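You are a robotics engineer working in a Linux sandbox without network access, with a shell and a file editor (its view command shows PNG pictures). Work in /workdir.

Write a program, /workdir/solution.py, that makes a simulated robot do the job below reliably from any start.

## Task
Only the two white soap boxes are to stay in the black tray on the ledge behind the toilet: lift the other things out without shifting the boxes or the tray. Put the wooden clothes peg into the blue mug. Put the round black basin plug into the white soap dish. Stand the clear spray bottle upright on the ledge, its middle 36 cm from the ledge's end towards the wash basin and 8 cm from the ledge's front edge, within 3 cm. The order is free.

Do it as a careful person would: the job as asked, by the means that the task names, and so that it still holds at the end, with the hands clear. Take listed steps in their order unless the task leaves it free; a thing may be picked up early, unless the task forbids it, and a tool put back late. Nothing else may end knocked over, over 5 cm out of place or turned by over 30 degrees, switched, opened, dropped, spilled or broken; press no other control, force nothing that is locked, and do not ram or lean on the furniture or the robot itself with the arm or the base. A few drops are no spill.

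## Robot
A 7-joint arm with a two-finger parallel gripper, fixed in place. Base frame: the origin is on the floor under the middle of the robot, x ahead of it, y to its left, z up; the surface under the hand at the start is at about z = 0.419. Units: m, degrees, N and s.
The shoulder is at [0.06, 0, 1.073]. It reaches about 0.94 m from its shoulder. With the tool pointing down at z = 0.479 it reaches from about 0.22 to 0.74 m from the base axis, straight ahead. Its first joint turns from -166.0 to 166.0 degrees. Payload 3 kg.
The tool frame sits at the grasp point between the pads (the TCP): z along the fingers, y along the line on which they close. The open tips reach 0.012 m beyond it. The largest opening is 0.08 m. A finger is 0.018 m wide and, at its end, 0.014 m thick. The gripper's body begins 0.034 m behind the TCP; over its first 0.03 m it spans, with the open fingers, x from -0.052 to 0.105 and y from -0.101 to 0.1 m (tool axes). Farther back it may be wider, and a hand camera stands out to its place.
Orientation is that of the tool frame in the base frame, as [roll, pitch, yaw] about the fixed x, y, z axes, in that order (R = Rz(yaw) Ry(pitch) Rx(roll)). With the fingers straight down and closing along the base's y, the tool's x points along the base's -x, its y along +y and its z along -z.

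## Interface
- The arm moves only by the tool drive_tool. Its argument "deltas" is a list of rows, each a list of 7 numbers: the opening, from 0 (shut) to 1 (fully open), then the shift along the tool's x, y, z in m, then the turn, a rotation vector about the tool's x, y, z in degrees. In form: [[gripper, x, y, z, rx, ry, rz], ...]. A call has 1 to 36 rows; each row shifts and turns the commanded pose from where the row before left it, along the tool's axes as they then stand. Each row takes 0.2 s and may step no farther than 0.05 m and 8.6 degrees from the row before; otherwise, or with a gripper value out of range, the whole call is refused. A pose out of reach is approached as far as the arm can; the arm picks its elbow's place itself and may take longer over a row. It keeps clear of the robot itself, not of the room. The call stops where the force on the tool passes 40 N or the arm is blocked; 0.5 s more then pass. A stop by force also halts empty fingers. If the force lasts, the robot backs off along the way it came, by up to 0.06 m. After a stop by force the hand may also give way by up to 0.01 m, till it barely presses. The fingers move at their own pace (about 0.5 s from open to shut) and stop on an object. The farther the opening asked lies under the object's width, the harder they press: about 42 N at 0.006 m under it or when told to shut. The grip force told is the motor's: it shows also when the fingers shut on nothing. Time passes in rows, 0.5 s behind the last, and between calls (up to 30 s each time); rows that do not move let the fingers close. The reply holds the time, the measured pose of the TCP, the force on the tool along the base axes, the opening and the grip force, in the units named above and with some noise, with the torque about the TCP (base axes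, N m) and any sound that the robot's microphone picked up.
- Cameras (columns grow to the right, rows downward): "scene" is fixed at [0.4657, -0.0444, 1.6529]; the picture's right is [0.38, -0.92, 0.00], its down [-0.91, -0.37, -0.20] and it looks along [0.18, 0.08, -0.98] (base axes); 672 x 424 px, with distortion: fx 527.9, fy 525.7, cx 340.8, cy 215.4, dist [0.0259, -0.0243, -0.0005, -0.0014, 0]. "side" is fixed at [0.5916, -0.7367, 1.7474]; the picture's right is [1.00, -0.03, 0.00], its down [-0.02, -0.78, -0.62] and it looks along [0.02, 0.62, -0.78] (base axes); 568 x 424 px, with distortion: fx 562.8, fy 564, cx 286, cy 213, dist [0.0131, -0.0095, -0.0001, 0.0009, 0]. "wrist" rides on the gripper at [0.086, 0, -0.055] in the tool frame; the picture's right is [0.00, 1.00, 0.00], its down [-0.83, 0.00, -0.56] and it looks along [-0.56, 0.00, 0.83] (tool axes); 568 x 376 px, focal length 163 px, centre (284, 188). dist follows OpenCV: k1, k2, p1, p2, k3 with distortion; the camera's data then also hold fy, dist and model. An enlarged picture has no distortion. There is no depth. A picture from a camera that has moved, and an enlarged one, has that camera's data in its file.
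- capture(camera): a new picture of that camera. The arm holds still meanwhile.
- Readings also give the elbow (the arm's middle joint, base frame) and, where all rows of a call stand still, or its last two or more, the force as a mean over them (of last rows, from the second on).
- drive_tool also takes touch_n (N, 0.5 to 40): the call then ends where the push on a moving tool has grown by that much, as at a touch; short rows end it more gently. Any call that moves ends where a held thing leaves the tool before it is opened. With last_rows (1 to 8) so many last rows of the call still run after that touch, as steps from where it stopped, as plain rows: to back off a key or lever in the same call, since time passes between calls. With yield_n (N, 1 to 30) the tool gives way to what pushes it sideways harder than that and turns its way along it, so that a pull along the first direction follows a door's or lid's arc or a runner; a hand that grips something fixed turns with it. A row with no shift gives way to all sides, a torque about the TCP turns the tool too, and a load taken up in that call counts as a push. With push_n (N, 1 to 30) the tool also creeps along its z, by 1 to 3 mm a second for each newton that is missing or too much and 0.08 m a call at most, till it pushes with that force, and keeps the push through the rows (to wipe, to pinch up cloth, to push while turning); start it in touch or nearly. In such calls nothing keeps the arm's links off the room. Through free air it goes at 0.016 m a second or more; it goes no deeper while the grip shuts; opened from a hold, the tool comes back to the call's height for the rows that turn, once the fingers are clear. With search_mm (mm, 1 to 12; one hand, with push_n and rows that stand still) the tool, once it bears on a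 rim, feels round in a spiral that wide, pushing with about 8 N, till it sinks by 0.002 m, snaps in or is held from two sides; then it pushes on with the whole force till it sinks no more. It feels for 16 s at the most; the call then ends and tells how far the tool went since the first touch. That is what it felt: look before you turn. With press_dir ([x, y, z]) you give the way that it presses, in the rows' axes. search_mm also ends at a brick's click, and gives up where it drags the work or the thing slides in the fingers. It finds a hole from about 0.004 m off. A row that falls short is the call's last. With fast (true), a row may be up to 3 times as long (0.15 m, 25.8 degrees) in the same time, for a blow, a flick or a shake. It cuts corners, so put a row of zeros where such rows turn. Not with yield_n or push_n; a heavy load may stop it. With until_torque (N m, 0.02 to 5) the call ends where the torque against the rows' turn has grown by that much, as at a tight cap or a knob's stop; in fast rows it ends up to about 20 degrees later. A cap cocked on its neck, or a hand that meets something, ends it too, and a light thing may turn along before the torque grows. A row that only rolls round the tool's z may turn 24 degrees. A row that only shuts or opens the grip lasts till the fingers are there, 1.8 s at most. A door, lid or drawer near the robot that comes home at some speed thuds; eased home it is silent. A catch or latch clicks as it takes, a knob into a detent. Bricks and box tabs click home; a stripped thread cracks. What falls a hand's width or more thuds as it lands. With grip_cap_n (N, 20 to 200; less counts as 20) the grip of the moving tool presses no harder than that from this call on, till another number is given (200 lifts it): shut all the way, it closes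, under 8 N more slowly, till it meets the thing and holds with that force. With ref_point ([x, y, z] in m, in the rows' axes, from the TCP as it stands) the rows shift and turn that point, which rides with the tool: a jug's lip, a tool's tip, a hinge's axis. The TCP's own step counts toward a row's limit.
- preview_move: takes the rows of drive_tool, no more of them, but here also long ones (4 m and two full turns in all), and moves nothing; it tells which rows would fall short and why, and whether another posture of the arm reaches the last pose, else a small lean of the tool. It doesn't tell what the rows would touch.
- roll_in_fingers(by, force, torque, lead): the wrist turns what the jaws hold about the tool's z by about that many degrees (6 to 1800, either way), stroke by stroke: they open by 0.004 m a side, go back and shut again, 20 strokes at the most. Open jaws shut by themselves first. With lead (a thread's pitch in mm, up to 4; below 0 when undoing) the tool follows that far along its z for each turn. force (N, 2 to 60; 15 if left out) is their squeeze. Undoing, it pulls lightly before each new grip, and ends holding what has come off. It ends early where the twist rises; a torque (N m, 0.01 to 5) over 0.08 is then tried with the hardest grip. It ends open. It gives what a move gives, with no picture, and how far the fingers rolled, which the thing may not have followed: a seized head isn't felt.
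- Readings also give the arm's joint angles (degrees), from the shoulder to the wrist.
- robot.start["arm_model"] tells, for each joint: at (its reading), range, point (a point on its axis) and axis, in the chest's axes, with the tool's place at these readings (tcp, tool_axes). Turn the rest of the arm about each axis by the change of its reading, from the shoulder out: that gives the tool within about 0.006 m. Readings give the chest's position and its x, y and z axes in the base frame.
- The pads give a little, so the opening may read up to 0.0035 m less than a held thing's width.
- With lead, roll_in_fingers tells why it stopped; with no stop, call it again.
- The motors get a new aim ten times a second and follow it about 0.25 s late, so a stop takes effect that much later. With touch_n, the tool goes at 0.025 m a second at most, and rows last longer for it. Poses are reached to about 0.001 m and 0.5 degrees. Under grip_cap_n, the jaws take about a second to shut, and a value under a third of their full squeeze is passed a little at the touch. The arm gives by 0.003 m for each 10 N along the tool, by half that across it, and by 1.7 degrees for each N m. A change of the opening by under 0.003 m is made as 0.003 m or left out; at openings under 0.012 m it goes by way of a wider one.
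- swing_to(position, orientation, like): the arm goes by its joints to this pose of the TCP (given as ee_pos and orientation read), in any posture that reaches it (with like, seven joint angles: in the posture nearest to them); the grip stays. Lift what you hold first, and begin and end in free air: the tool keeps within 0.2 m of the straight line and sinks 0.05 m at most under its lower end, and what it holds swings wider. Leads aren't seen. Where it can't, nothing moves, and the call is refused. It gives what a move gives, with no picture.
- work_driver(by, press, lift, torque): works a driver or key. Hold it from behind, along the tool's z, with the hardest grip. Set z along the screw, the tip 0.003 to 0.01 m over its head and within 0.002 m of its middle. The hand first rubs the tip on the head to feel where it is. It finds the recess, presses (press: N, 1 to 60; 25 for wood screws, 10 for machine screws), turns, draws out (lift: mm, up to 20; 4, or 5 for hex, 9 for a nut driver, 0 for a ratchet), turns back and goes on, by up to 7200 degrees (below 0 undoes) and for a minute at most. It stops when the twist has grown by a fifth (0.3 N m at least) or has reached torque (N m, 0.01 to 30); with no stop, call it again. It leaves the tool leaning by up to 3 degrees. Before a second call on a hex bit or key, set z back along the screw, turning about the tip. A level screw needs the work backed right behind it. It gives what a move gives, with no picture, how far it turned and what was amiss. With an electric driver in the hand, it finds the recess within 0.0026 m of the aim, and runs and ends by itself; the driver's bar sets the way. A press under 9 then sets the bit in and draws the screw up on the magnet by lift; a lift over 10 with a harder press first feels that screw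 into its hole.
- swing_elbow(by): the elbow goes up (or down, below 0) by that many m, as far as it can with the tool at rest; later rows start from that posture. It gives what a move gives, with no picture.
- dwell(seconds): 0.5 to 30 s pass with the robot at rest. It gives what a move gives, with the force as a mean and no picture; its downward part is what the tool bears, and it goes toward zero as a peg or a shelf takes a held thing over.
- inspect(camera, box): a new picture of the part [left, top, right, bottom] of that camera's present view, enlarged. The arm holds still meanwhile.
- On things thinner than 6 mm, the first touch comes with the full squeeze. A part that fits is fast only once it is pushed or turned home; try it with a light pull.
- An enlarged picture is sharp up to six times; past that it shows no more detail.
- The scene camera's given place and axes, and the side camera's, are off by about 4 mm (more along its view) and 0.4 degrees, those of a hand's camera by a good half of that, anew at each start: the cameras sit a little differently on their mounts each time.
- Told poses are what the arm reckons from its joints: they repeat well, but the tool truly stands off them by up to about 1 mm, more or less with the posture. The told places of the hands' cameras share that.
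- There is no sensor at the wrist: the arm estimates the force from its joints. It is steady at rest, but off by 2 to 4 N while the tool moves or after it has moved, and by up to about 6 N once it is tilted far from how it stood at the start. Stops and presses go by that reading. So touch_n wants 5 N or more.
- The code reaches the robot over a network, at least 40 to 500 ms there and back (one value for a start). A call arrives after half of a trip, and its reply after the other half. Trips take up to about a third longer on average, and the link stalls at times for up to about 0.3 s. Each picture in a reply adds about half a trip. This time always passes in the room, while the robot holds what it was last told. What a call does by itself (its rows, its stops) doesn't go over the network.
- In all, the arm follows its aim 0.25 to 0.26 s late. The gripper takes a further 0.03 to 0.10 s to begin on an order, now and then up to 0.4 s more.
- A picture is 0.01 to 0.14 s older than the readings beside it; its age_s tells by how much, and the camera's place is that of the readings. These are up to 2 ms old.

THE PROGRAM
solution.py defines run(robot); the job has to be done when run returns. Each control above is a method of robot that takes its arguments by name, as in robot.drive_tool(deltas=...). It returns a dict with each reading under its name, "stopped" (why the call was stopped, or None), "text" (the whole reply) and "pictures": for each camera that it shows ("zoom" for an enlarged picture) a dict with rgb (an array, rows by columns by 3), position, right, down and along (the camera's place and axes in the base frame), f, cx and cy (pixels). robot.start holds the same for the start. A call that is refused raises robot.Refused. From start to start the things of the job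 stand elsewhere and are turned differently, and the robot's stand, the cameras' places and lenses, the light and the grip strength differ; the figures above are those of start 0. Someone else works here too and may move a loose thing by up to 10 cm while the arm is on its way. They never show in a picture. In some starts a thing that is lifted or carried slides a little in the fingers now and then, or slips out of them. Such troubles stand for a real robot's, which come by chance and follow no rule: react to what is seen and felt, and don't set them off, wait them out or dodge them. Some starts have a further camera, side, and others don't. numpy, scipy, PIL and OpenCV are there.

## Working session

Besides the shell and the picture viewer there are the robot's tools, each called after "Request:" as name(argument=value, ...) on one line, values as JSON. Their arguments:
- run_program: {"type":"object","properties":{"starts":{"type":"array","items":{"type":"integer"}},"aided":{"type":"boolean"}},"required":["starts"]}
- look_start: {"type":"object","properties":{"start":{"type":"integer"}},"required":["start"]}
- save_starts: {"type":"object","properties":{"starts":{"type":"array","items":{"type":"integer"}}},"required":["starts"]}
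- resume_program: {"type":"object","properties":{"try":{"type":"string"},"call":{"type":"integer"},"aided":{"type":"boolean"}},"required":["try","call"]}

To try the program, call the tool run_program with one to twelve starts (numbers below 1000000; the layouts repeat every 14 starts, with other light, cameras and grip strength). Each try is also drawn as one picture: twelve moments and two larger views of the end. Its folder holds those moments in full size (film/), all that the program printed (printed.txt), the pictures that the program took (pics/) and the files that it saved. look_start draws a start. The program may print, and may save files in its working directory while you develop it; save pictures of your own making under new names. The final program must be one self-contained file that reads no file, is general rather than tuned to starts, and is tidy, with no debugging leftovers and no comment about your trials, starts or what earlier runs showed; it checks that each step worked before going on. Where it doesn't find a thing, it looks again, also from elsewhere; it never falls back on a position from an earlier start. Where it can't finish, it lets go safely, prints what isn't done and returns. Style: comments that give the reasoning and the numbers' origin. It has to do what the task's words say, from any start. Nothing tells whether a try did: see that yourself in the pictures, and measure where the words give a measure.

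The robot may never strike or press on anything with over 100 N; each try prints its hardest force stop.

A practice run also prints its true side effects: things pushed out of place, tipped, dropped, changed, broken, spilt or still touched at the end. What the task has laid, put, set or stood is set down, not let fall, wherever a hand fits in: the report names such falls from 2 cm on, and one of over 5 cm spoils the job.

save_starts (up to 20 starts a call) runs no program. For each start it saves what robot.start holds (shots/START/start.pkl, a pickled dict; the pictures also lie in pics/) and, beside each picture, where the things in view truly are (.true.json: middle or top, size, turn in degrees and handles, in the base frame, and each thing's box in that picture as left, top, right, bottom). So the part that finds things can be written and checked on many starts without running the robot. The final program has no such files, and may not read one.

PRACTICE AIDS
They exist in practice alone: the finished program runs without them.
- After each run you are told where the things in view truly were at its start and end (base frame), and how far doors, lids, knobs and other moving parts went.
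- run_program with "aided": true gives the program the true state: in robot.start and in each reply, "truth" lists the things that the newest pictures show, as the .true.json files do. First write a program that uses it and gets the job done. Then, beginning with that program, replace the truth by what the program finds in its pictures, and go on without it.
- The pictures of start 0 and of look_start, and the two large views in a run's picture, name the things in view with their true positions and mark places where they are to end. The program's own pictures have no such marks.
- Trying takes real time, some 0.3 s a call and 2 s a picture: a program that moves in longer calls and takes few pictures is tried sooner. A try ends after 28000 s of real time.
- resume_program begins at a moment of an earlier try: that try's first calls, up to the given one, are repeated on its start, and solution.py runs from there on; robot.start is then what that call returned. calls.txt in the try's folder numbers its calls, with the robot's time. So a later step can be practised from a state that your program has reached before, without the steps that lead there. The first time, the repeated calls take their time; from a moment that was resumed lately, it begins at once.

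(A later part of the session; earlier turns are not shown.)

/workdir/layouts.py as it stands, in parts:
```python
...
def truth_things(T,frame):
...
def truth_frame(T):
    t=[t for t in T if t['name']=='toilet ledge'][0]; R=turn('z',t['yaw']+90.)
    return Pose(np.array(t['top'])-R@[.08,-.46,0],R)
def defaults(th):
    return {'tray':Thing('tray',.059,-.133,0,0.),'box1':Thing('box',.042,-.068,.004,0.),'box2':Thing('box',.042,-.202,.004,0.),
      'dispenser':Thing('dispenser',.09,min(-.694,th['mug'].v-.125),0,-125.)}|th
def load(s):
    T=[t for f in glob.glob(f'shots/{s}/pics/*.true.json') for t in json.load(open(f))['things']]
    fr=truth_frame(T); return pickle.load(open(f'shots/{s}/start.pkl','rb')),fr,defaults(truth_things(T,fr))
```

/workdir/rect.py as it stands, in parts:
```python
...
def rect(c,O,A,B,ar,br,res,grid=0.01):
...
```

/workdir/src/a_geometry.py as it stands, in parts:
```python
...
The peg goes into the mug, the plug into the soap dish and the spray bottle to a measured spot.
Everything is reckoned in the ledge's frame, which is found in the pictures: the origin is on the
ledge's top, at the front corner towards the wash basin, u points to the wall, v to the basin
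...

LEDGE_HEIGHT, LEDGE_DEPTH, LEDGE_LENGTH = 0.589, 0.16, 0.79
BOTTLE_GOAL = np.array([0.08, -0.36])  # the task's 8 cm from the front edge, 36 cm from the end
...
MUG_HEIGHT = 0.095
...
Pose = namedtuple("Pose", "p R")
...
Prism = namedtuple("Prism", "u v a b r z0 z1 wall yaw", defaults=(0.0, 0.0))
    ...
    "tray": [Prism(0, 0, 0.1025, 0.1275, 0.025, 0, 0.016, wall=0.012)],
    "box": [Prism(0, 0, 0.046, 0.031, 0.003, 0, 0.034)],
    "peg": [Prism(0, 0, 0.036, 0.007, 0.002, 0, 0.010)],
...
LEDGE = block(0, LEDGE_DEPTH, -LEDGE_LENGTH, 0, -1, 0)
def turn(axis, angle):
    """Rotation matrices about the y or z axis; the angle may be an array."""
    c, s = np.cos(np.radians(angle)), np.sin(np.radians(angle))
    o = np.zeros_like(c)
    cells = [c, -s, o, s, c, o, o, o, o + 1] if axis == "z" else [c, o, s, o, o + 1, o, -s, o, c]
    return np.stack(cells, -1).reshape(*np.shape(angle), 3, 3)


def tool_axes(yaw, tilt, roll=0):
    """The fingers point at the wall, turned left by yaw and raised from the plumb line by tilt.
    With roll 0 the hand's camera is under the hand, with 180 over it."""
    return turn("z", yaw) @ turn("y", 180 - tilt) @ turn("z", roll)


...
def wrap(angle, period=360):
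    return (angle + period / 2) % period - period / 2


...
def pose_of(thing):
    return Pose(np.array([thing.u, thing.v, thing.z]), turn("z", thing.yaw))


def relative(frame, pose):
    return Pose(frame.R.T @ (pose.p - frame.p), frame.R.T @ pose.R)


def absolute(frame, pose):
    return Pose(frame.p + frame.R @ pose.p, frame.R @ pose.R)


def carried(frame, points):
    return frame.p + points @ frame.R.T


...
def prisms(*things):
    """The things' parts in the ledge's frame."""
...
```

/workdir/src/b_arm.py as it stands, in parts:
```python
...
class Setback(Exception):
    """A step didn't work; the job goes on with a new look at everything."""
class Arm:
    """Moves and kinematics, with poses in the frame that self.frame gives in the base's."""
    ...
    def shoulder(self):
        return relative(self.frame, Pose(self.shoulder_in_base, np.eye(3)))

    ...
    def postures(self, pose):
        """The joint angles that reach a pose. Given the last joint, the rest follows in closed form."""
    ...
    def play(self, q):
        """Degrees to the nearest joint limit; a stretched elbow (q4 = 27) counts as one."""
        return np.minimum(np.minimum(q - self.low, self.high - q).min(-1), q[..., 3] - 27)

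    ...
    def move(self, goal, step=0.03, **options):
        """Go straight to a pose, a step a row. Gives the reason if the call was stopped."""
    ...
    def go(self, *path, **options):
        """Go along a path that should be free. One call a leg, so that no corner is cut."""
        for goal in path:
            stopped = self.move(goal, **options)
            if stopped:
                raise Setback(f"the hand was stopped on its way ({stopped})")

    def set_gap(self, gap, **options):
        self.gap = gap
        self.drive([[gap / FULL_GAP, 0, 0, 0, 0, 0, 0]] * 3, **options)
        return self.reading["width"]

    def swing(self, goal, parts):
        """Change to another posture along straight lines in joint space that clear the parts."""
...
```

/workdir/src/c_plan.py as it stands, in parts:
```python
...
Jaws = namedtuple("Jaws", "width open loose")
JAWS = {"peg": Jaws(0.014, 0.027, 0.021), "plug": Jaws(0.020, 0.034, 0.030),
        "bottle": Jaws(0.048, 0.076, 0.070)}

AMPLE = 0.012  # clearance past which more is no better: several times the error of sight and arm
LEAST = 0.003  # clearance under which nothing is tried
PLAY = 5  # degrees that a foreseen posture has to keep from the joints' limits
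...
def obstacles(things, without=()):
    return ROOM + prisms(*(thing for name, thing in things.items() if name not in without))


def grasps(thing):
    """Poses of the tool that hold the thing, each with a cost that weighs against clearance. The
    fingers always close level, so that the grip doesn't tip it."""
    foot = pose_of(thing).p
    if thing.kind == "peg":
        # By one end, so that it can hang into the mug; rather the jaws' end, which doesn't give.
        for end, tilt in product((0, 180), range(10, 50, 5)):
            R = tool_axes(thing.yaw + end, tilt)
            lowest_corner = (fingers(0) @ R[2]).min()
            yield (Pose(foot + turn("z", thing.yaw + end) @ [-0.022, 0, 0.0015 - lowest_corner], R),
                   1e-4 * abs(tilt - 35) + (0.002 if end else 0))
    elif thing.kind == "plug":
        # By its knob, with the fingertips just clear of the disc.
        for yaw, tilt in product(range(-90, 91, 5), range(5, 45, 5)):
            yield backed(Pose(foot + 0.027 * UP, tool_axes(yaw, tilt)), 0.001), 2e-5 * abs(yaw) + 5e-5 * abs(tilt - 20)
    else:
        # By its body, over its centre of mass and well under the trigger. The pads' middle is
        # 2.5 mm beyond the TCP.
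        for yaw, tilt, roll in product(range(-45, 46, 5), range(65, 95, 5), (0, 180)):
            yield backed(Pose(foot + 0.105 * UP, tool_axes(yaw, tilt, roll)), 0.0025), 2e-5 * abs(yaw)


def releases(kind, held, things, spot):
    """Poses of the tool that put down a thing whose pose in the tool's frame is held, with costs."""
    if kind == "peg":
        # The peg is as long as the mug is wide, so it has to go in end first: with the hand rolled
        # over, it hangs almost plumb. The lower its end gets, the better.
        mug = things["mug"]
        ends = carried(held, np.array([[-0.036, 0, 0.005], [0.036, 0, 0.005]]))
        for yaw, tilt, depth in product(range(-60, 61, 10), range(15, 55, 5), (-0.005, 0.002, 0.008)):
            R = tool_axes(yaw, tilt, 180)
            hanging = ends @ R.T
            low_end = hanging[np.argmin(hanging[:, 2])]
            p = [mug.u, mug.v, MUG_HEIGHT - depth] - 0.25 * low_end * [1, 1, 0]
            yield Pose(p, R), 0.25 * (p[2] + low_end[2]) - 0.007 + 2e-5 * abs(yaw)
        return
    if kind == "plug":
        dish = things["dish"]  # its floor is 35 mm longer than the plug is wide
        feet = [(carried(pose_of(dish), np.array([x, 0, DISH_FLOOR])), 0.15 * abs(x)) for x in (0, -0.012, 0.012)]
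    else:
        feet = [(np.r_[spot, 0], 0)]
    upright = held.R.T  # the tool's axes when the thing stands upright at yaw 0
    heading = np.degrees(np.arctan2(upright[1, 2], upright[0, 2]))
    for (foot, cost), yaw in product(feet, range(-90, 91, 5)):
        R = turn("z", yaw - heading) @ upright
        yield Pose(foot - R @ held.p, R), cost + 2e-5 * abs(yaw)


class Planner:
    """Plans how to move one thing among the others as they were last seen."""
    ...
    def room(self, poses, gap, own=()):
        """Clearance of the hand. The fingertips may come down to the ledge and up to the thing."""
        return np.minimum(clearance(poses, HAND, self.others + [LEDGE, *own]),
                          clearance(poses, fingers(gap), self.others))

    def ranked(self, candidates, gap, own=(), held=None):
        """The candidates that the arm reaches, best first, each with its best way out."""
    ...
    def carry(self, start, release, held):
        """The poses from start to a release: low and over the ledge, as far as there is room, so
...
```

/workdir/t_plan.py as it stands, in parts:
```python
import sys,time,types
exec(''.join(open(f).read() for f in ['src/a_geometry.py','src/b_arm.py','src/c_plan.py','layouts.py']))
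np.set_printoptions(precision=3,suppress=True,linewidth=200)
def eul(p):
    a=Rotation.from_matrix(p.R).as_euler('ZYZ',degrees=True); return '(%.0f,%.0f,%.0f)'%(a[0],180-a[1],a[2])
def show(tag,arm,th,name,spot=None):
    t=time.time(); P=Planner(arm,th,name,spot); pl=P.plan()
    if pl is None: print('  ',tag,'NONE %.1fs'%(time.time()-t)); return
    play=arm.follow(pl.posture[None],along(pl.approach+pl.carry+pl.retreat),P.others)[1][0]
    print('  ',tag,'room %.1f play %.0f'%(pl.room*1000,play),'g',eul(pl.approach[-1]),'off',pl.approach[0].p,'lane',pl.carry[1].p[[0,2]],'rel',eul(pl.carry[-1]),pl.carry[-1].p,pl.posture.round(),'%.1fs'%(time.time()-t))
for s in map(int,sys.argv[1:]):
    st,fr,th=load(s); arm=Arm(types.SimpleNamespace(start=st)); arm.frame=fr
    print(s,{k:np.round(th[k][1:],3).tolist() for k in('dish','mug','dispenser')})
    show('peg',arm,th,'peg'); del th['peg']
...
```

View /workdir/v/c.png

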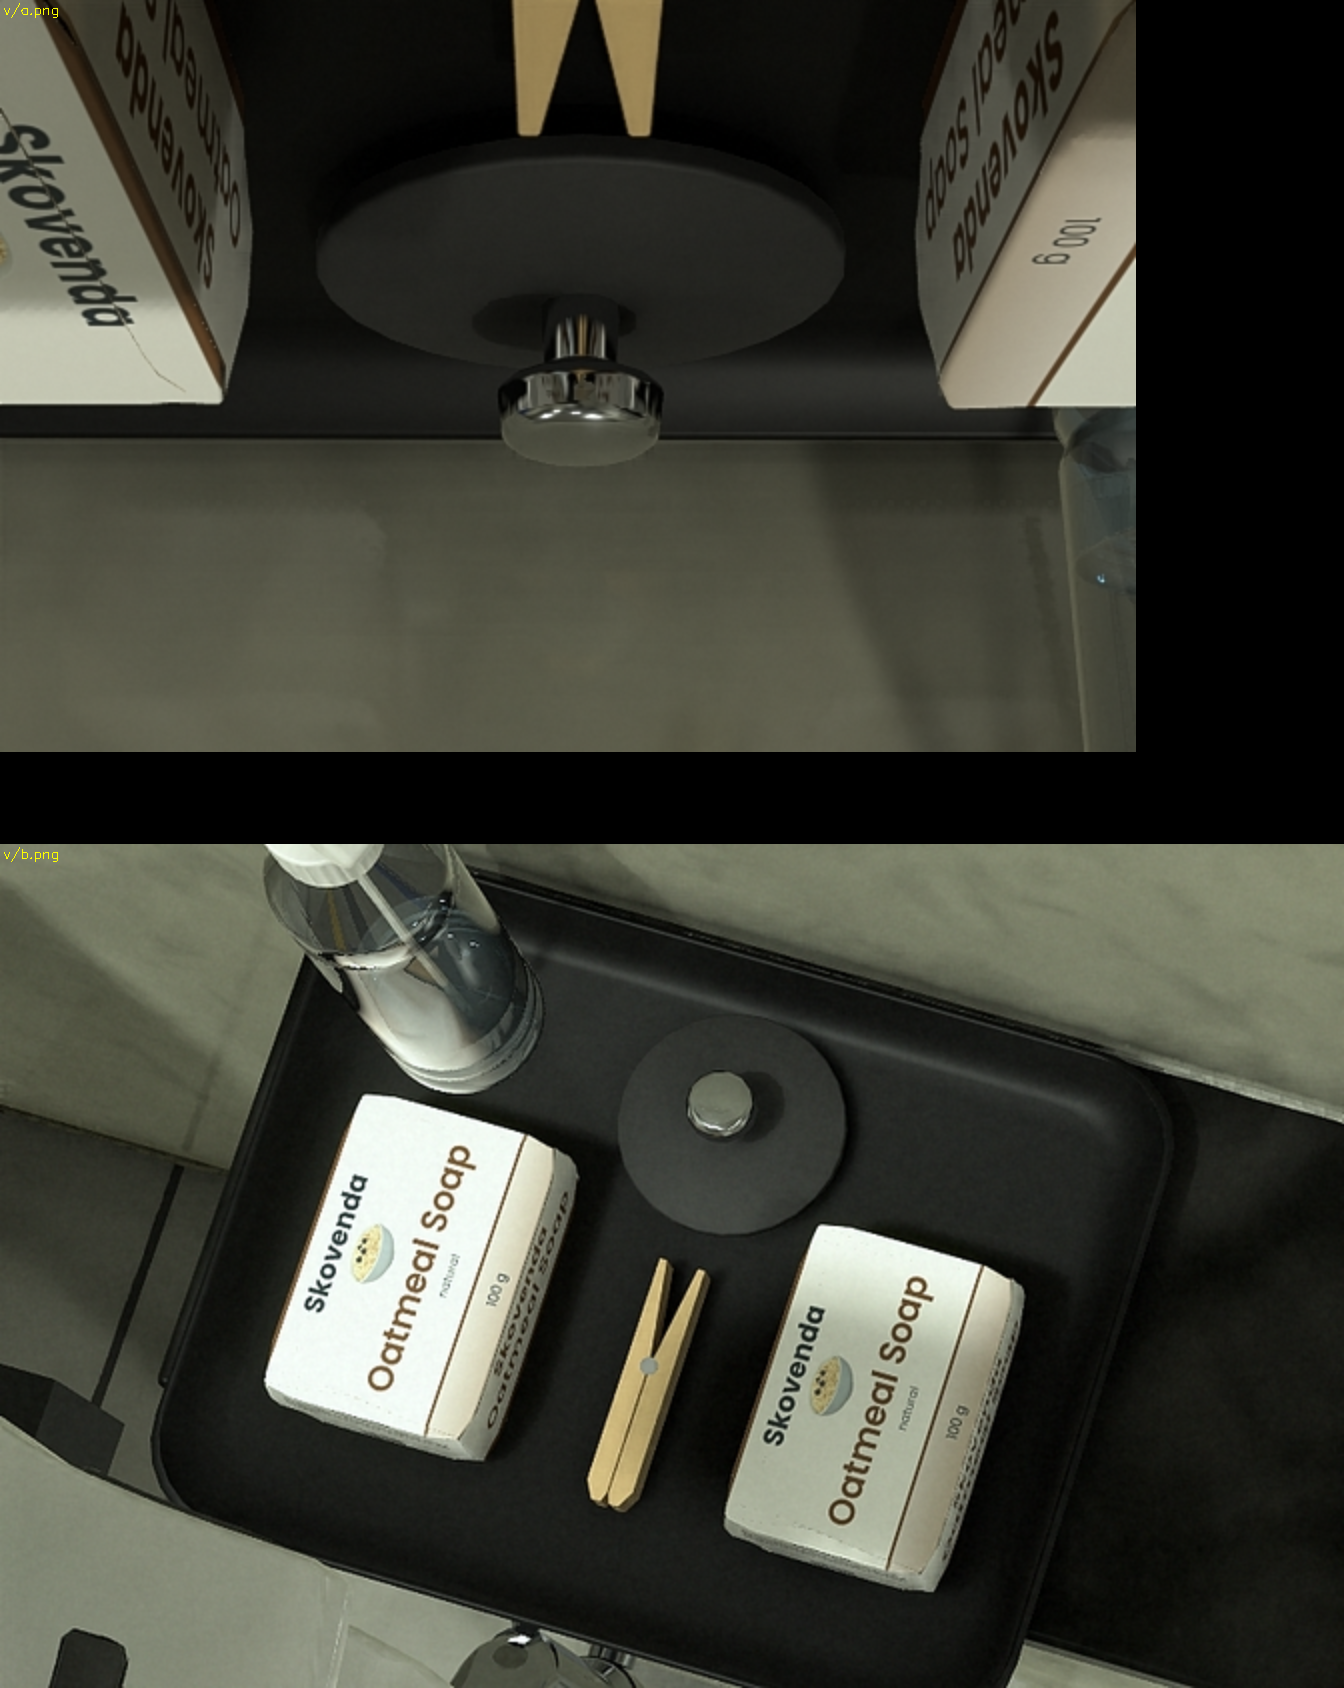

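```bash
cd /workdir; python - <<'E'
s=open('src/c_plan.py').read()
old=s[s.index("        # By one end, so that it can hang"):s.index("    elif thing.kind == \"plug\":\n        # By its knob")]
new='''        # By one end, so that it can hang into the mug; rather the jaws' end, which doesn't give.
        # The pads' lowest corner comes 1.5 mm short of the floor and 10 mm from the peg's end.
        for end, tilt in product((0, 180), range(10, 60, 5)):
            R = tool_axes(thing.yaw + end, tilt)
            yield (Pose(foot + turn("z", thing.yaw + end) @ [-0.026, 0, 0.0015] - R @ [0.009, 0, 0.012], R),
                   1e-4 * abs(tilt - 48) + (0.002 if end else 0))
'''
s=s.replace(old,new)
s=s.replace('Jaws(0.014, 0.027, 0.021)','Jaws(0.014, 0.023, 0.019)')
old=s[s.index("        for yaw, tilt, depth in product(range(-60"):s.index("        return\n    if kind == \"plug\"")]
new='''        for yaw, tilt, roll, depth in product(range(-60, 61, 10), range(-10, 50, 5), ROLLS, (-0.005, 0.002, 0.008, 0.013)):
            R = tool_axes(yaw, tilt, roll)
            hanging = ends @ R.T
            low_end = hanging[np.argmin(hanging[:, 2])]
            if low_end[2] < -0.035:
                p = [mug.u, mug.v, MUG_HEIGHT - depth] - 0.35 * low_end * [1, 1, 0]
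                yield Pose(p, R), 0.25 * (p[2] + low_end[2]) - 0.007 + 2e-5 * abs(yaw)
'''
s=s.replace(old,new)
s=s.replace('AMPLE = 0.012','ROLLS=(0,180)\nAMPLE = 0.012').replace('LEAST = 0.003','LEAST = 0.002')
open('src/c_plan.py','w').write(s)
E
cat > t_dbg.py <<'E'
import sys
src=open('t_plan.py').read()
exec(src[:src.index('for s in map')])
for s in map(int,sys.argv[1:]):
    st,fr,th=load(s); arm=Arm(types.SimpleNamespace(start=st)); arm.frame=fr
    print(s,{k:np.round(th[k][1:],3).tolist() for k in('dish','mug','dispenser')})
    for ROLLS in ((0,),(180,)):
        show('peg',arm,th,'peg')
        P=Planner(arm,th,'peg'); g=P.ranked(grasps(th['peg']),.023,prisms(th['peg']))[0]; held=relative(g.pose,pose_of(th['peg']))
        for o in P.ranked(releases('peg',held,th,None),.019,held=held)[:2]:
            print('       ',eul(o.pose),'room %.1f'%(o.room*1000),carried(absolute(o.pose,held),np.array([[0,0,.005],[.036,0,.005]]))[:,2])
E
python t_dbg.py 0 1 3 6 7 12
```

```text
0 {'dish': [0.067, -0.449, 0.0, 0.0], 'mug': [0.076, -0.549, 0.0, 0.0], 'dispenser': [0.09, -0.694, 0.0, -125.0]}
   peg NONE 0.8s
   peg room 4.8 play 13 g (0,55,0) off [-0.074 -0.135  0.081] lane [0.001 0.068] rel (-20,30,180) [ 0.075 -0.548  0.1  ] [  20.   48.    7.  124. -149.   50. -191.] 0.8s
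        (-20,30,180) room 9.5 [0.069 0.033]
        (-30,30,180) room 9.5 [0.069 0.033]
1 {'dish': [0.067, -0.452, 0.0, 0.0], 'mug': [0.076, -0.551, 0.0, 0.0], 'dispenser': [0.093, -0.696, 0.0, -125.0]}
   peg NONE 0.9s
   peg room 4.8 play 17 g (0,55,0) off [-0.074 -0.135  0.081] lane [0.001 0.068] rel (-10,30,180) [ 0.075 -0.551  0.1  ] [  83.   54.  -10.  107. -141.   34. -187.] 1.0s
        (-10,30,180) room 9.5 [0.069 0.033]
        (-20,30,180) room 9.5 [0.069 0.033]
3 {'dish': [0.056, -0.494, 0.0, -180.0], 'mug': [0.076, -0.593, 0.0, 0.0], 'dispenser': [0.09, -0.718, 0.0, -125.0]}
   peg NONE 0.9s
   peg room 4.8 play 8 g (0,55,0) off [-0.074 -0.135  0.081] lane [0.001 0.068] rel (-20,30,180) [ 0.075 -0.592  0.1  ] [  27.   54.   -9.  108. -156.   35. -181.] 3.1s
        (-20,30,180) room 9.5 [0.069 0.033]
        (-30,30,180) room 9.5 [0.069 0.033]
6 {'dish': [0.097, -0.469, 0.0, -15.0], 'mug': [0.048, -0.58, 0.0, 0.0], 'dispenser': [0.09, -0.705, 0.0, -125.0]}
   peg room 2.4 play 5 g (0,45,0) off [-0.066 -0.135  0.089] lane [0.003 0.126] rel (150,10,180) [ 0.04  -0.575  0.087] [ -42.   80.   55.  127. -156.   64.  113.] 15.4s
        (140,10,180) room 6.0 [0.055 0.022]
        (130,10,180) room 6.0 [0.055 0.022]
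   peg room 5.3 play 13 g (0,55,0) off [-0.075 -0.135  0.081] lane [0.    0.126] rel (-10,20,180) [ 0.051 -0.58   0.093] [  23.   47.    4.  124. -148.   49. -189.] 1.1s
        (-10,20,180) room 7.8 [0.061 0.026]
        (-10,30,180) room 9.5 [0.069 0.033]
7 {'dish': [0.046, -0.48, 0.0, 0.0], 'mug': [0.125, -0.579, 0.0, -177.0], 'dispenser': [0.071, -0.725, 0.0, -125.0]}
   peg NONE 0.9s
   peg NONE 1.3s
12 {'dish': [0.066, -0.449, 0.0, 0.0], 'mug': [0.076, -0.548, 0.0, 0.0], 'dispenser': [0.09, -0.694, 0.0, -125.0]}
   peg NONE 0.0sTraceback (most recent call last):
  File "/workdir/t_dbg.py", line 9, in <module>
    P=Planner(arm,th,'peg'); g=P.ranked(grasps(th['peg']),.023,prisms(th['peg']))[0]; held=relative(g.pose,pose_of(th['peg']))
                               ~~~~~~~~~~~~~~~~~~~~~~~~~~~~~~~~~~~~~~~~~~~~~~~~~~^^^
IndexError: list index out of range
```

```bash
cd /workdir; cat > t_dbg.py <<'E'
import sys
src=open('t_plan.py').read()
exec(src[:src.index('for s in map')])
for s in range(14):
    st,fr,th=load(s)
    print(s,{k:np.round(v[1:],3).tolist() for k,v in th.items() if k not in('tray',)})
import rect
ims=[]
for s in (7,12,6,0):
    st,fr,th=load(s)
    im=rect.rect(st['pictures']['scene'],fr.p+[0,0,.0],-fr.R[:,1],-fr.R[:,0],(-.03,.82),(-.2,.08),0.0007,grid=0)
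    ims.append(im)
cv2.imwrite('v/a.png',np.vstack(ims))
E
python t_dbg.py
```

```text
0 {'box1': [0.042, -0.068, 0.004, 0.0], 'box2': [0.042, -0.202, 0.004, 0.0], 'dispenser': [0.09, -0.694, 0.0, -125.0], 'peg': [0.032, -0.135, 0.004, 0.0], 'mug': [0.076, -0.549, 0.0, 0.0], 'bottle': [0.122, -0.05, 0.004, 70.0], 'plug': [0.112, -0.135, 0.004, 0.0], 'dish': [0.067, -0.449, 0.0, 0.0]}
1 {'box1': [0.042, -0.068, 0.004, 0.0], 'box2': [0.042, -0.202, 0.004, 0.0], 'dispenser': [0.093, -0.696, 0.0, -125.0], 'peg': [0.032, -0.135, 0.004, 0.0], 'mug': [0.076, -0.551, 0.0, 0.0], 'bottle': [0.122, -0.051, 0.004, 70.0], 'plug': [0.112, -0.135, 0.004, 0.0], 'dish': [0.067, -0.452, 0.0, 0.0]}
2 {'box1': [0.042, -0.068, 0.004, 0.0], 'box2': [0.042, -0.202, 0.004, 0.0], 'dispenser': [0.09, -0.694, 0.0, -125.0], 'peg': [0.032, -0.135, 0.004, 0.0], 'mug': [0.076, -0.559, 0.0, 0.0], 'bottle': [0.122, -0.05, 0.004, 70.0], 'plug': [0.112, -0.135, 0.004, 0.0], 'dish': [0.067, -0.459, 0.0, 0.0]}
3 {'box1': [0.042, -0.068, 0.004, 0.0], 'box2': [0.042, -0.202, 0.004, 0.0], 'dispenser': [0.09, -0.718, 0.0, -125.0], 'peg': [0.032, -0.135, 0.004, 0.0], 'mug': [0.076, -0.593, 0.0, 0.0], 'bottle': [0.122, -0.05, 0.004, 70.0], 'plug': [0.112, -0.135, 0.004, 0.0], 'dish': [0.056, -0.494, 0.0, -180.0]}
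4 {'box1': [0.042, -0.068, 0.004, 0.0], 'box2': [0.042, -0.202, 0.004, 0.0], 'dispenser': [0.09, -0.705, 0.0, -125.0], 'peg': [0.032, -0.135, 0.004, 0.0], 'mug': [0.051, -0.58, 0.0, 0.0], 'bottle': [0.122, -0.05, 0.004, 70.0], 'plug': [0.112, -0.135, 0.004, 0.0], 'dish': [0.042, -0.48, 0.0, 0.0]}
5 {'box1': [0.042, -0.068, 0.004, 0.0], 'box2': [0.042, -0.202, 0.004, 0.0], 'dispenser': [0.067, -0.725, 0.0, -125.0], 'peg': [0.032, -0.135, 0.004, 0.0], 'mug': [0.051, -0.581, 0.0, 0.0], 'bottle': [0.122, -0.051, 0.004, 70.0], 'plug': [0.112, -0.135, 0.004, 0.0], 'dish': [0.041, -0.481, 0.0, 0.0]}
6 {'box1': [0.042, -0.068, 0.004, 0.0], 'box2': [0.042, -0.202, 0.004, 0.0], 'dispenser': [0.09, -0.705, 0.0, -125.0], 'peg': [0.031, -0.135, 0.004, 0.0], 'mug': [0.048, -0.58, 0.0, 0.0], 'bottle': [0.121, -0.05, 0.004, 70.0], 'plug': [0.111, -0.135, 0.004, 0.0], 'dish': [0.097, -0.469, 0.0, -15.0]}
7 {'box1': [0.042, -0.068, 0.004, 0.0], 'box2': [0.042, -0.202, 0.004, 0.0], 'dispenser': [0.071, -0.725, 0.0, -125.0], 'peg': [0.032, -0.135, 0.004, 0.0], 'mug': [0.125, -0.579, 0.0, -177.0], 'bottle': [0.122, -0.051, 0.004, 70.0], 'plug': [0.112, -0.135, 0.004, 0.0], 'dish': [0.046, -0.48, 0.0, 0.0]}
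8 {'box1': [0.042, -0.068, 0.004, 0.0], 'box2': [0.042, -0.202, 0.004, 0.0], 'dispenser': [0.09, -0.74, 0.0, -125.0], 'peg': [0.032, -0.135, 0.004, 0.0], 'mug': [0.076, -0.615, 0.0, 0.0], 'bottle': [0.122, -0.05, 0.004, 70.0], 'plug': [0.112, -0.135, 0.004, 0.0], 'dish': [0.067, -0.478, 0.0, 95.0]}
9 {'box1': [0.042, -0.068, 0.004, 0.0], 'box2': [0.042, -0.203, 0.004, 0.0], 'dispenser': [0.09, -0.732, 0.0, -125.0], 'peg': [0.032, -0.135, 0.004, 0.0], 'mug': [0.076, -0.607, 0.0, 0.0], 'bottle': [0.122, -0.051, 0.004, 70.0], 'plug': [0.112, -0.135, 0.004, 0.0], 'dish': [0.071, -0.481, 0.0, 44.0]}
10 {'box1': [0.042, -0.068, 0.004, 0.0], 'box2': [0.042, -0.203, 0.004, 0.0], 'dispenser': [0.09, -0.694, 0.0, -125.0], 'peg': [0.032, -0.135, 0.004, 0.0], 'mug': [0.077, -0.552, 0.0, 0.0], 'bottle': [0.122, -0.051, 0.004, 70.0], 'plug': [0.112, -0.135, 0.004, 0.0], 'dish': [0.067, -0.452, 0.0, 0.0]}
11 {'box1': [0.041, -0.068, 0.004, 0.0], 'box2': [0.042, -0.202, 0.004, 0.0], 'dispenser': [0.09, -0.732, 0.0, -125.0], 'peg': [0.031, -0.135, 0.004, 0.0], 'mug': [0.075, -0.607, 0.0, 0.0], 'bottle': [0.121, -0.05, 0.004, 70.0], 'plug': [0.111, -0.135, 0.004, 0.0], 'dish': [0.033, -0.472, 0.0, 92.0]}
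12 {'box1': [0.04, -0.068, 0.004, 0.0], 'box2': [0.042, -0.202, 0.004, 0.0], 'dispenser': [0.09, -0.694, 0.0, -125.0], 'peg': [0.031, -0.135, 0.004, 0.0], 'mug': [0.076, -0.548, 0.0, 0.0], 'bottle': [0.121, -0.05, 0.004, 70.0], 'plug': [0.111, -0.135, 0.004, 0.0], 'dish': [0.066, -0.449, 0.0, 0.0]}
13 {'box1': [0.04, -0.068, 0.004, 0.0], 'box2': [0.042, -0.202, 0.004, 0.0], 'dispenser': [0.09, -0.694, 0.0, -125.0], 'peg': [0.031, -0.135, 0.004, 0.0], 'mug': [0.076, -0.548, 0.0, 0.0], 'bottle': [0.121, -0.05, 0.004, 70.0], 'plug': [0.111, -0.135, 0.004, 0.0], 'dish': [0.066, -0.449, 0.0, 0.0]}
```

View /workdir/v/a.png

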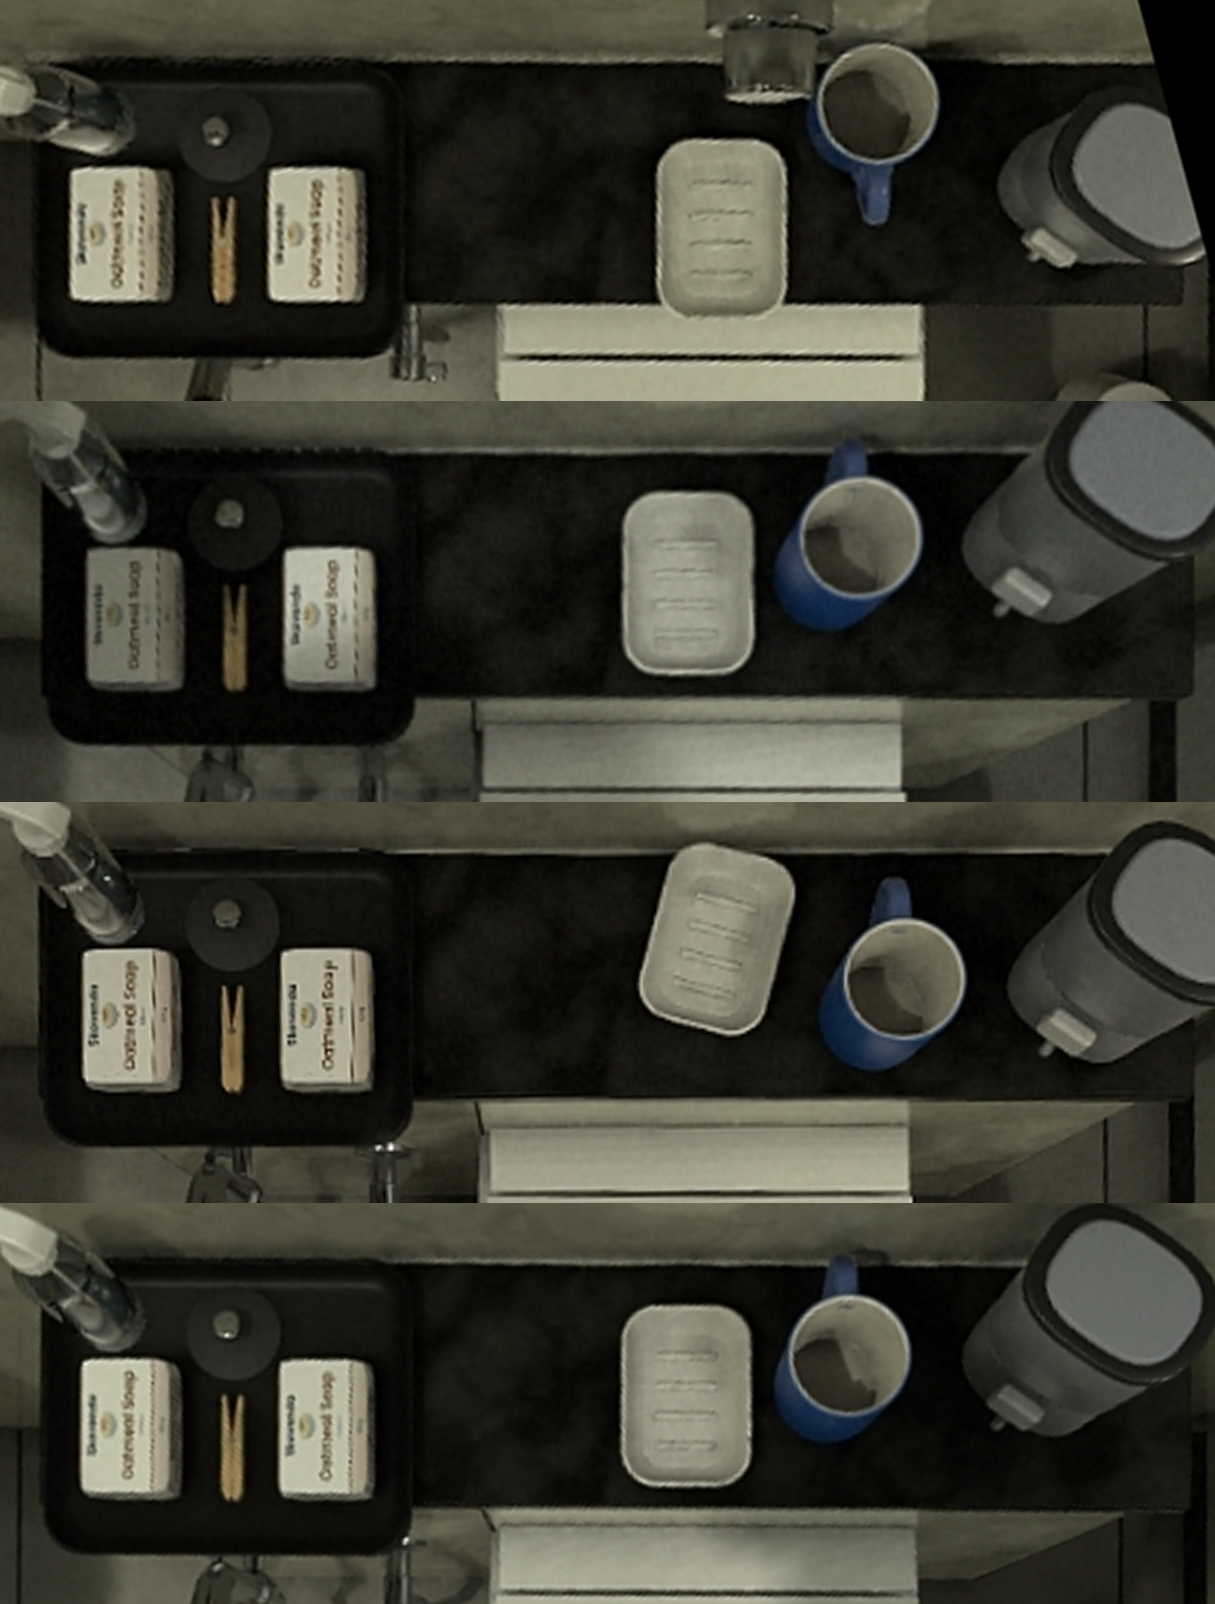

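```bash
cd /workdir; cat > t_dbg.py <<'E'
import sys
src=open('t_plan.py').read()
exec(src[:src.index('for s in map')])
st,fr,th=load(12); arm=Arm(types.SimpleNamespace(start=st)); arm.frame=fr
print(arm.low,arm.high,arm.shoulder.p)
P=Planner(arm,th,'peg')
for pose,c in list(grasps(th['peg']))[:10]:
    q=arm.postures(pose); pl=arm.play(q)
    print(eul(pose),P.room([pose],.023,prisms(th['peg'])),len(q),pl.max(initial=0),q[np.argmax(pl)].round() if len(q) else '')
T=[t for f in glob.glob(f'shots/0/pics/*.true.json') for t in json.load(open(f))['things']]
seen=set()
for t in T:
    if t['name'] not in seen: seen.add(t['name']); print({k:v for k,v in t.items() if k!='box'})
E
python t_dbg.py
```

```text
[-164.  -99. -164.    6. -164.  -33. -209.] [164.  99. 164. 174. 164. 179. 119.] [-0.541 -0.093  0.484]
(0,10,0) [0.001] 96 38.96062223407199 [ 57.  60.  -8. 108.  71.   6. -61.]
(0,15,0) [0.] 159 37.278458457813144 [ 58.  61.  -8. 105.  95.   4. -85.]
(0,20,0) [0.001] 169 37.72337843195583 [  57.   61.   -8.  102.  121.    5. -111.]
(0,25,0) [0.001] 134 31.86861783035846 [  80.   67.  -30.  107.  132.   22. -103.]
(0,30,0) [0.001] 73 21.190617540590267 [ 93.  75. -41. 111. 143.  33. -99.]
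(0,35,0) [0.002] 64 11.360743348196138 [  97.   78.  -43.  113.  153.   37. -103.]
(0,40,0) [0.002] 39 2.2627995377446837 [  98.   79.  -44.  114.  162.   39. -109.]
(0,45,0) [0.002] 0 0.0 
(0,50,0) [0.003] 0 0.0 
(0,55,0) [0.004] 0 0.0 
{'name': 'clothes peg', 'centre': [0.665, 0.211, 0.598], 'size': [0.072, 0.007, 0.01], 'yaw': 0.0, 'tilt': 0, 'foot_top_z': [0.593, 0.603]}
{'name': 'mug', 'centre': [0.728, -0.199, 0.636], 'size': [0.116, 0.078, 0.095], 'yaw': 0.0, 'tilt': 0, 'foot_top_z': [0.589, 0.684], 'handles': [[0.781, -0.199, 0.644]]}
{'name': 'plain spray bottle', 'centre': [0.755, 0.3, 0.675], 'size': [0.048, 0.047, 0.164], 'yaw': -110.0, 'tilt': 0, 'foot_top_z': [0.593, 0.757]}
{'name': 'toilet ledge', 'top': [0.713, -0.11, 0.589], 'size': [0.34, 0.14], 'yaw': -90.0}
{'name': 'basin plug', 'centre': [0.745, 0.215, 0.608], 'size': [0.066, 0.066, 0.03], 'yaw': -90.0, 'tilt': 0, 'foot_top_z': [0.593, 0.623]}
{'name': 'soap dish', 'centre': [0.7, -0.099, 0.601], 'size': [0.125, 0.09, 0.024], 'yaw': 0.0, 'tilt': 0, 'foot_top_z': [0.589, 0.613]}
{'name': 'flush button', 'centre': [0.735, -0.14, 0.998], 'handles': [[0.719, -0.14, 0.998]], 'moves': 'slides', 'axis': [1.0, 0.0, 0.0], 'now': -0.0, 'shut_open': [0.0, 0.012]}
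```

```bash
cd /workdir; python - <<'E'
s=open('src/c_plan.py').read()
s=s.replace("for yaw, tilt, roll, depth in product(range(-60, 61, 10), range(-10, 50, 5), ROLLS, (-0.005, 0.002, 0.008, 0.013)):\n            R = tool_axes(yaw, tilt, roll)",
"for yaw, tilt, roll, depth in product(range(-60, 61, 10), range(15, 75, 5), (0, 180), (-0.014, -0.007, 0, 0.006)):\n            R = tool_axes(yaw, tilt, roll)")
s=s.replace('ROLLS=(0,180)\n','')
s=s.replace("if low_end[2] < -0.035:","if low_end[2] < -0.05:")
s=s.replace("for end, tilt in product((0, 180), range(10, 60, 5)):","for end, tilt in product((0, 180), range(10, 60, 5)):")
open('src/c_plan.py','w').write(s)
s=open('src/a_geometry.py').read()
s=s.replace('"box": [Prism(0, 0, 0.046, 0.031, 0.003, 0, 0.034)],','"box": [Prism(0, 0, 0.046, 0.031, 0.004, 0, 0.031), Prism(0, 0, 0.043, 0.028, 0.003, 0, 0.034)],')
s=s.replace("0.589, 0.16, 0.79","0.589, 0.164, 0.79")
open('src/a_geometry.py','w').write(s)
E
cat > src/e_job.py <<'E'


# ------------------------------------------------------------------------------------------------
# The job
# ------------------------------------------------------------------------------------------------

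GRIP = {"peg": 30, "plug": 30, "bottle": 30}  # N


class Job:
    def __init__(self, robot):
        self.arm = Arm(robot)
        self.eyes = Eyes(robot, self.arm)
        self.things = {}

    def planner(self, name, spot):
        return Planner(self.arm, self.things, name, spot)

    def transfer(self, name, spot=None):
        arm, jaws = self.arm, JAWS[name]
        plan = self.planner(name, spot).plan()
        if plan is None:
            raise Setback(f"no way to move the {name}")
        print(name, 'room %.1f' % (plan.room * 1000), eul(plan.approach[-1]), eul(plan.carry[-1]), plan.posture.round())
        arm.swing(plan.posture, obstacles(self.things) + [LEDGE])
        arm.set_gap(jaws.open)
        thing = self.things[name]
        grasp = relative(pose_of(thing), plan.approach[-1])
        arm.go(plan.approach[0])
        self.things.update(self.eyes.look())
        arm.go(plan.approach[1])
        self.things.update(self.eyes.look())
        if np.linalg.norm(pose_of(thing).p - pose_of(self.things[name]).p) > 0.003:
            arm.go(plan.approach[0])
            raise Setback("moved")
        arm.go(plan.approach[2], touch_n=8)
        width = arm.set_gap(0, grip_cap_n=GRIP[name])
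        print('width', width, arm.reading['grip_force'])
        if abs(width - jaws.width) > 0.005:
            arm.set_gap(jaws.open)
            arm.go(*plan.approach[1::-1])
            raise Setback("missed")
        held = relative(arm.pose, pose_of(thing))
        arm.go(*plan.carry[:-1], step=0.02)
        self.things.update(self.eyes.look())
        print('held', relative(absolute(arm.pose, held), pose_of(self.things[name])).p, arm.reading['force'])
        stopped = arm.move(plan.carry[-1], step=0.006, touch_n=6)
        print('down', stopped, arm.pose.p - plan.carry[-1].p, arm.reading['force'])
        arm.set_gap(jaws.loose)
        arm.go(*plan.retreat)

    def run(self):
        self.arm.frame = self.eyes.find_ledge()
        for attempt in range(6):
            self.things.update(self.eyes.look())
            t = self.things
            try:
                if np.hypot(t['peg'].u - t['mug'].u, t['peg'].v - t['mug'].v) > 0.036:
                    self.transfer('peg')
                elif np.hypot(t['plug'].u - t['dish'].u, t['plug'].v - t['dish'].v) > 0.03:
                    self.transfer(*(('bottle', np.array([0.11, -0.31])) if t['bottle'].v > -0.2 else ('plug',)))
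                elif np.hypot(*(pose_of(t['bottle']).p[:2] - BOTTLE_GOAL)) > 0.015:
                    self.transfer('bottle', BOTTLE_GOAL)
                else:
                    return
            except Setback as setback:
                print('SETBACK', setback)
                if self.arm.gap == 0:
                    return


def run(robot):
    Job(Logged(robot)).run()
E
cat > dev_truth.py <<'E'

def eul(p):
    a=Rotation.from_matrix(p.R).as_euler('ZYZ',degrees=True); return '(%.0f,%.0f,%.0f)'%(a[0],180-a[1],a[2])
np.set_printoptions(precision=4,suppress=True,linewidth=200)
class Logged:
    def __init__(s,robot):
        s.r=robot; s.start=robot.start; s.Refused=robot.Refused; s.last={}; s.T=[]; s.frame=None; s.n=0; s.ee=robot.start['ee_pos']
        s.note('start',robot.start)
    def note(s,name,rep):
        T=rep.get('truth')
        if rep.get('stopped'): print('  [%d %s] stopped:'%(s.n,name),rep['stopped'])
        if 'ee_pos' in rep: s.ee=rep['ee_pos']
        if 'heard' in rep.get('text','') or rep.get('sound'): print('  [%d] sound'%s.n,rep.get('sound'))
        if not T: return
        s.T=T
        if s.frame is None:
            if not any(t['name']=='toilet ledge' for t in T): return
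            s.frame=truth_frame(T)
        ee=s.frame.R.T@(np.array(s.ee)-s.frame.p)
        for k,t in truth_things(T,s.frame).items():
            o=s.last.get(k)
            if o is None or np.abs(np.subtract(t[1:4],o[1:4])).max()>.0016 or abs(wrap(t.yaw-o.yaw))>3:
                if o is not None and np.linalg.norm(ee-t[1:4])>(.13 if k=='bottle' else .05) or o is not None and k not in('peg','plug','bottle'): print('  [%d %s t=%s] %s'%(s.n,name,rep.get('time'),k),np.round(o[1:],3),'->',np.round(t[1:],3),'tcp',ee.round(3))
                s.last[k]=t
    def __getattr__(s,name):
        f=getattr(s.r,name)
        def g(**k):
            s.n+=1; rep=f(**k); s.note(name,rep); return rep
        return g
class Eyes:
    def __init__(s,robot,arm): s.robot=robot; s.arm=arm
    def find_ledge(s): return s.robot.frame
    def look(s):
        s.robot.capture(camera='wrist'); s.robot.capture(camera='scene')
        return defaults(s.robot.last)
E
cat > build.sh <<'E'
#!/bin/sh
cd /workdir
case "$1" in
truth) cat src/a_geometry.py src/b_arm.py src/c_plan.py layouts.py dev_truth.py src/e_job.py > solution.py;;
*) cat src/*.py > solution.py;;
esac
E
chmod +x build.sh; ./build.sh truth; python t_plan.py 7 12
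```

```text
7 {'dish': [0.046, -0.48, 0.0, 0.0], 'mug': [0.125, -0.579, 0.0, -177.0], 'dispenser': [0.071, -0.725, 0.0, -125.0]}
   peg room 5.2 play 18 g (0,55,0) off [-0.074 -0.135  0.081] lane [0.001 0.068] rel (-30,50,180) [ 0.116 -0.574  0.109] [  93.   57.  -20.  105. -141.   30. -179.] 1.0s
   bottle room 12.5 play 13 g (5,90,180) off [ 0.034 -0.056  0.139] lane [0.119 0.157] rel (-5,90,180) [ 0.078 -0.36   0.105] [  97.   70.  -22.   87. -137.   59.   -1.] 0.6s
   plug/tray room 7.2 play 13 g (20,20,0) off [ 0.064 -0.142  0.114] lane [0.111 0.103] rel (-40,20,0) [ 0.046 -0.48   0.037] [65. 62. -0. 85.  1. 13. -1.] 0.6s
   plug/(0.08, -0.36) room 11.7 play 12 g (0,20,0) off [ 0.081 -0.135  0.112] lane [-0.02  0.08] rel (-5,20,0) [ 0.034 -0.48   0.037] [ 67.  66.  -3.  77. -13.  19.  33.] 0.8s
   plug/(0.088, -0.35) room 11.2 play 12 g (0,20,0) off [ 0.081 -0.135  0.112] lane [0.02 0.08] rel (-10,20,-0) [ 0.046 -0.48   0.037] [ 67.  66.  -3.  77. -13.  19.  33.] 0.8s
   plug/(0.11, -0.31) room 11.9 play 12 g (0,20,0) off [ 0.081 -0.135  0.112] lane [0.02 0.08] rel (-40,20,0) [ 0.046 -0.48   0.037] [ 67.  66.  -3.  77. -13.  19.  33.] 0.7s
12 {'dish': [0.066, -0.449, 0.0, 0.0], 'mug': [0.076, -0.548, 0.0, 0.0], 'dispenser': [0.09, -0.694, 0.0, -125.0]}
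   peg room 2.3 play 11 g (0,35,0) off [-0.057 -0.135  0.096] lane [0.005 0.068] rel (-10,50,180) [ 0.074 -0.547  0.109] [116.  77. -53. 134. 151.  47. -93.] 1.2s
   bottle room 12.5 play 13 g (0,90,180) off [ 0.034 -0.05   0.139] lane [0.119 0.157] rel (0,90,180) [ 0.077 -0.36   0.105] [-15.  81.  44. 127. 145.  76. -47.] 0.5s
   plug/tray room 7.2 play 30 g (20,20,0) off [ 0.063 -0.141  0.114] lane [0.111 0.103] rel (-40,20,0) [ 0.066 -0.448  0.037] [ 14.  52.  17. 114. -53.   1.  11.] 0.5s
   plug/(0.08, -0.36) room 7.5 play 17 g (0,10,0) off [ 0.071 -0.135  0.116] lane [-0.02  0.08] rel (65,10,0) [ 0.054 -0.449  0.037] [ 18.  50.  19. 110. -47.  16.  29.] 1.9s
   plug/(0.088, -0.35) room 9.7 play 20 g (0,10,0) off [ 0.071 -0.135  0.116] lane [0.02  0.188] rel (-70,10,0) [ 0.054 -0.449  0.037] [ 25.  49.  13. 112. -35.  13.  21.] 2.4s
   plug/(0.11, -0.31) room 10.6 play 21 g (0,25,0) off [ 0.081 -0.135  0.112] lane [0.02 0.08] rel (-30,25,-0) [ 0.065 -0.448  0.037] [ 14.  55.  20. 104. -99.   6.  75.] 2.4s
```

Request:
run_program(starts=[0], aided=true)

```text
start 0: the program ran to its end; ended at 22 s after 24 calls; force stops 0; side effects: peg is still touched; picture: runs/008_start0/film.png
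truly, at the start (base frame, m): clothes peg middle [0.665, 0.211, 0.598], turned 0.0 degrees; mug middle [0.728, -0.199, 0.636], turned 0.0 degrees; plain spray bottle middle [0.755, 0.3, 0.675], turned -110.0 degrees; toilet ledge top [0.713, -0.11, 0.589], turned -90.0 degrees; basin plug middle [0.745, 0.215, 0.608], turned -90.0 degrees; soap dish middle [0.7, -0.099, 0.601], turned 0.0 degrees; flush button middle [0.735, -0.14, 0.998], slid to -0.0 (shut 0.0, open 0.012)
truly, at the end (base frame, m): clothes peg middle [0.642, 0.231, 0.598], turned -8.0 degrees; mug middle [0.728, -0.199, 0.636], turned 0.0 degrees; plain spray bottle middle [0.755, 0.3, 0.675], turned -110.0 degrees; toilet ledge top [0.713, -0.11, 0.589], turned -90.0 degrees; basin plug middle [0.745, 0.215, 0.608], turned -90.0 degrees; soap dish middle [0.7, -0.099, 0.601], turned 0.0 degrees; beige jaw middle [0.639, 0.239, 0.598], turned to -0.0 degrees (shut 0.0, open 16.0); tray middle [0.692, 0.217, 0.597], turned -90.0 degrees; soap box middle [0.675, 0.282, 0.61], turned 0.0 degrees; soap box middle [0.675, 0.148, 0.61], turned 0.0 degrees; hand spray middle [0.568, 0.252, 0.445], turned -90.0 degrees; plain spray head middle [0.757, 0.305, 0.699], turned -110.0 degrees; angle valve knob middle [0.568, 0.137, 0.3], turned to 90.0 degrees (shut 0.0, open 90.0)
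truly, parts that move: flush button slides from 0 (shut) to 12 (open) mm: -0 at the start, -0 to -0 on the way, -0 at the end; beige jaw turns from 0 (shut) to 16 (open) degrees: -0 at the start, -0 to -0 on the way, -0 at the end; plain spray trigger turns from 0 (shut) to 22 (open) degrees: -0 at the start, -0 to -0 on the way, -0 at the end; dispenser key slides from 0 (shut) to 8 (open) mm: -0 at the start, -0 to -0 on the way, -0 at the end; angle valve knob turns from 0 (shut) to 90 (open) degrees: 90 at the start, 90 to 90 on the way, 90 at the end; hand spray trigger turns from 0 (shut) to 10 (open) degrees: -0 at the start, -0 to -0 on the way, -0 at the end
peg room 5.2 (0,55,0) (-20,30,180) [  20.   48.    7.  124. -149.   50. -191.]
  [14 drive_tool] stopped: stopped in row 2: the force on the tool changed by as much as was asked; the commanded pose now lies on the row's line, as far along as the tool got
SETBACK the hand was stopped on its way (stopped in row 2: the force on the tool changed by as much as was asked; the commanded pose now lies on the row's line, as far along as the tool got)
SETBACK no way to move the peg
SETBACK no way to move the peg
SETBACK no way to move the peg
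SETBACK no way to move the peg
SETBACK no way to move the peg
```

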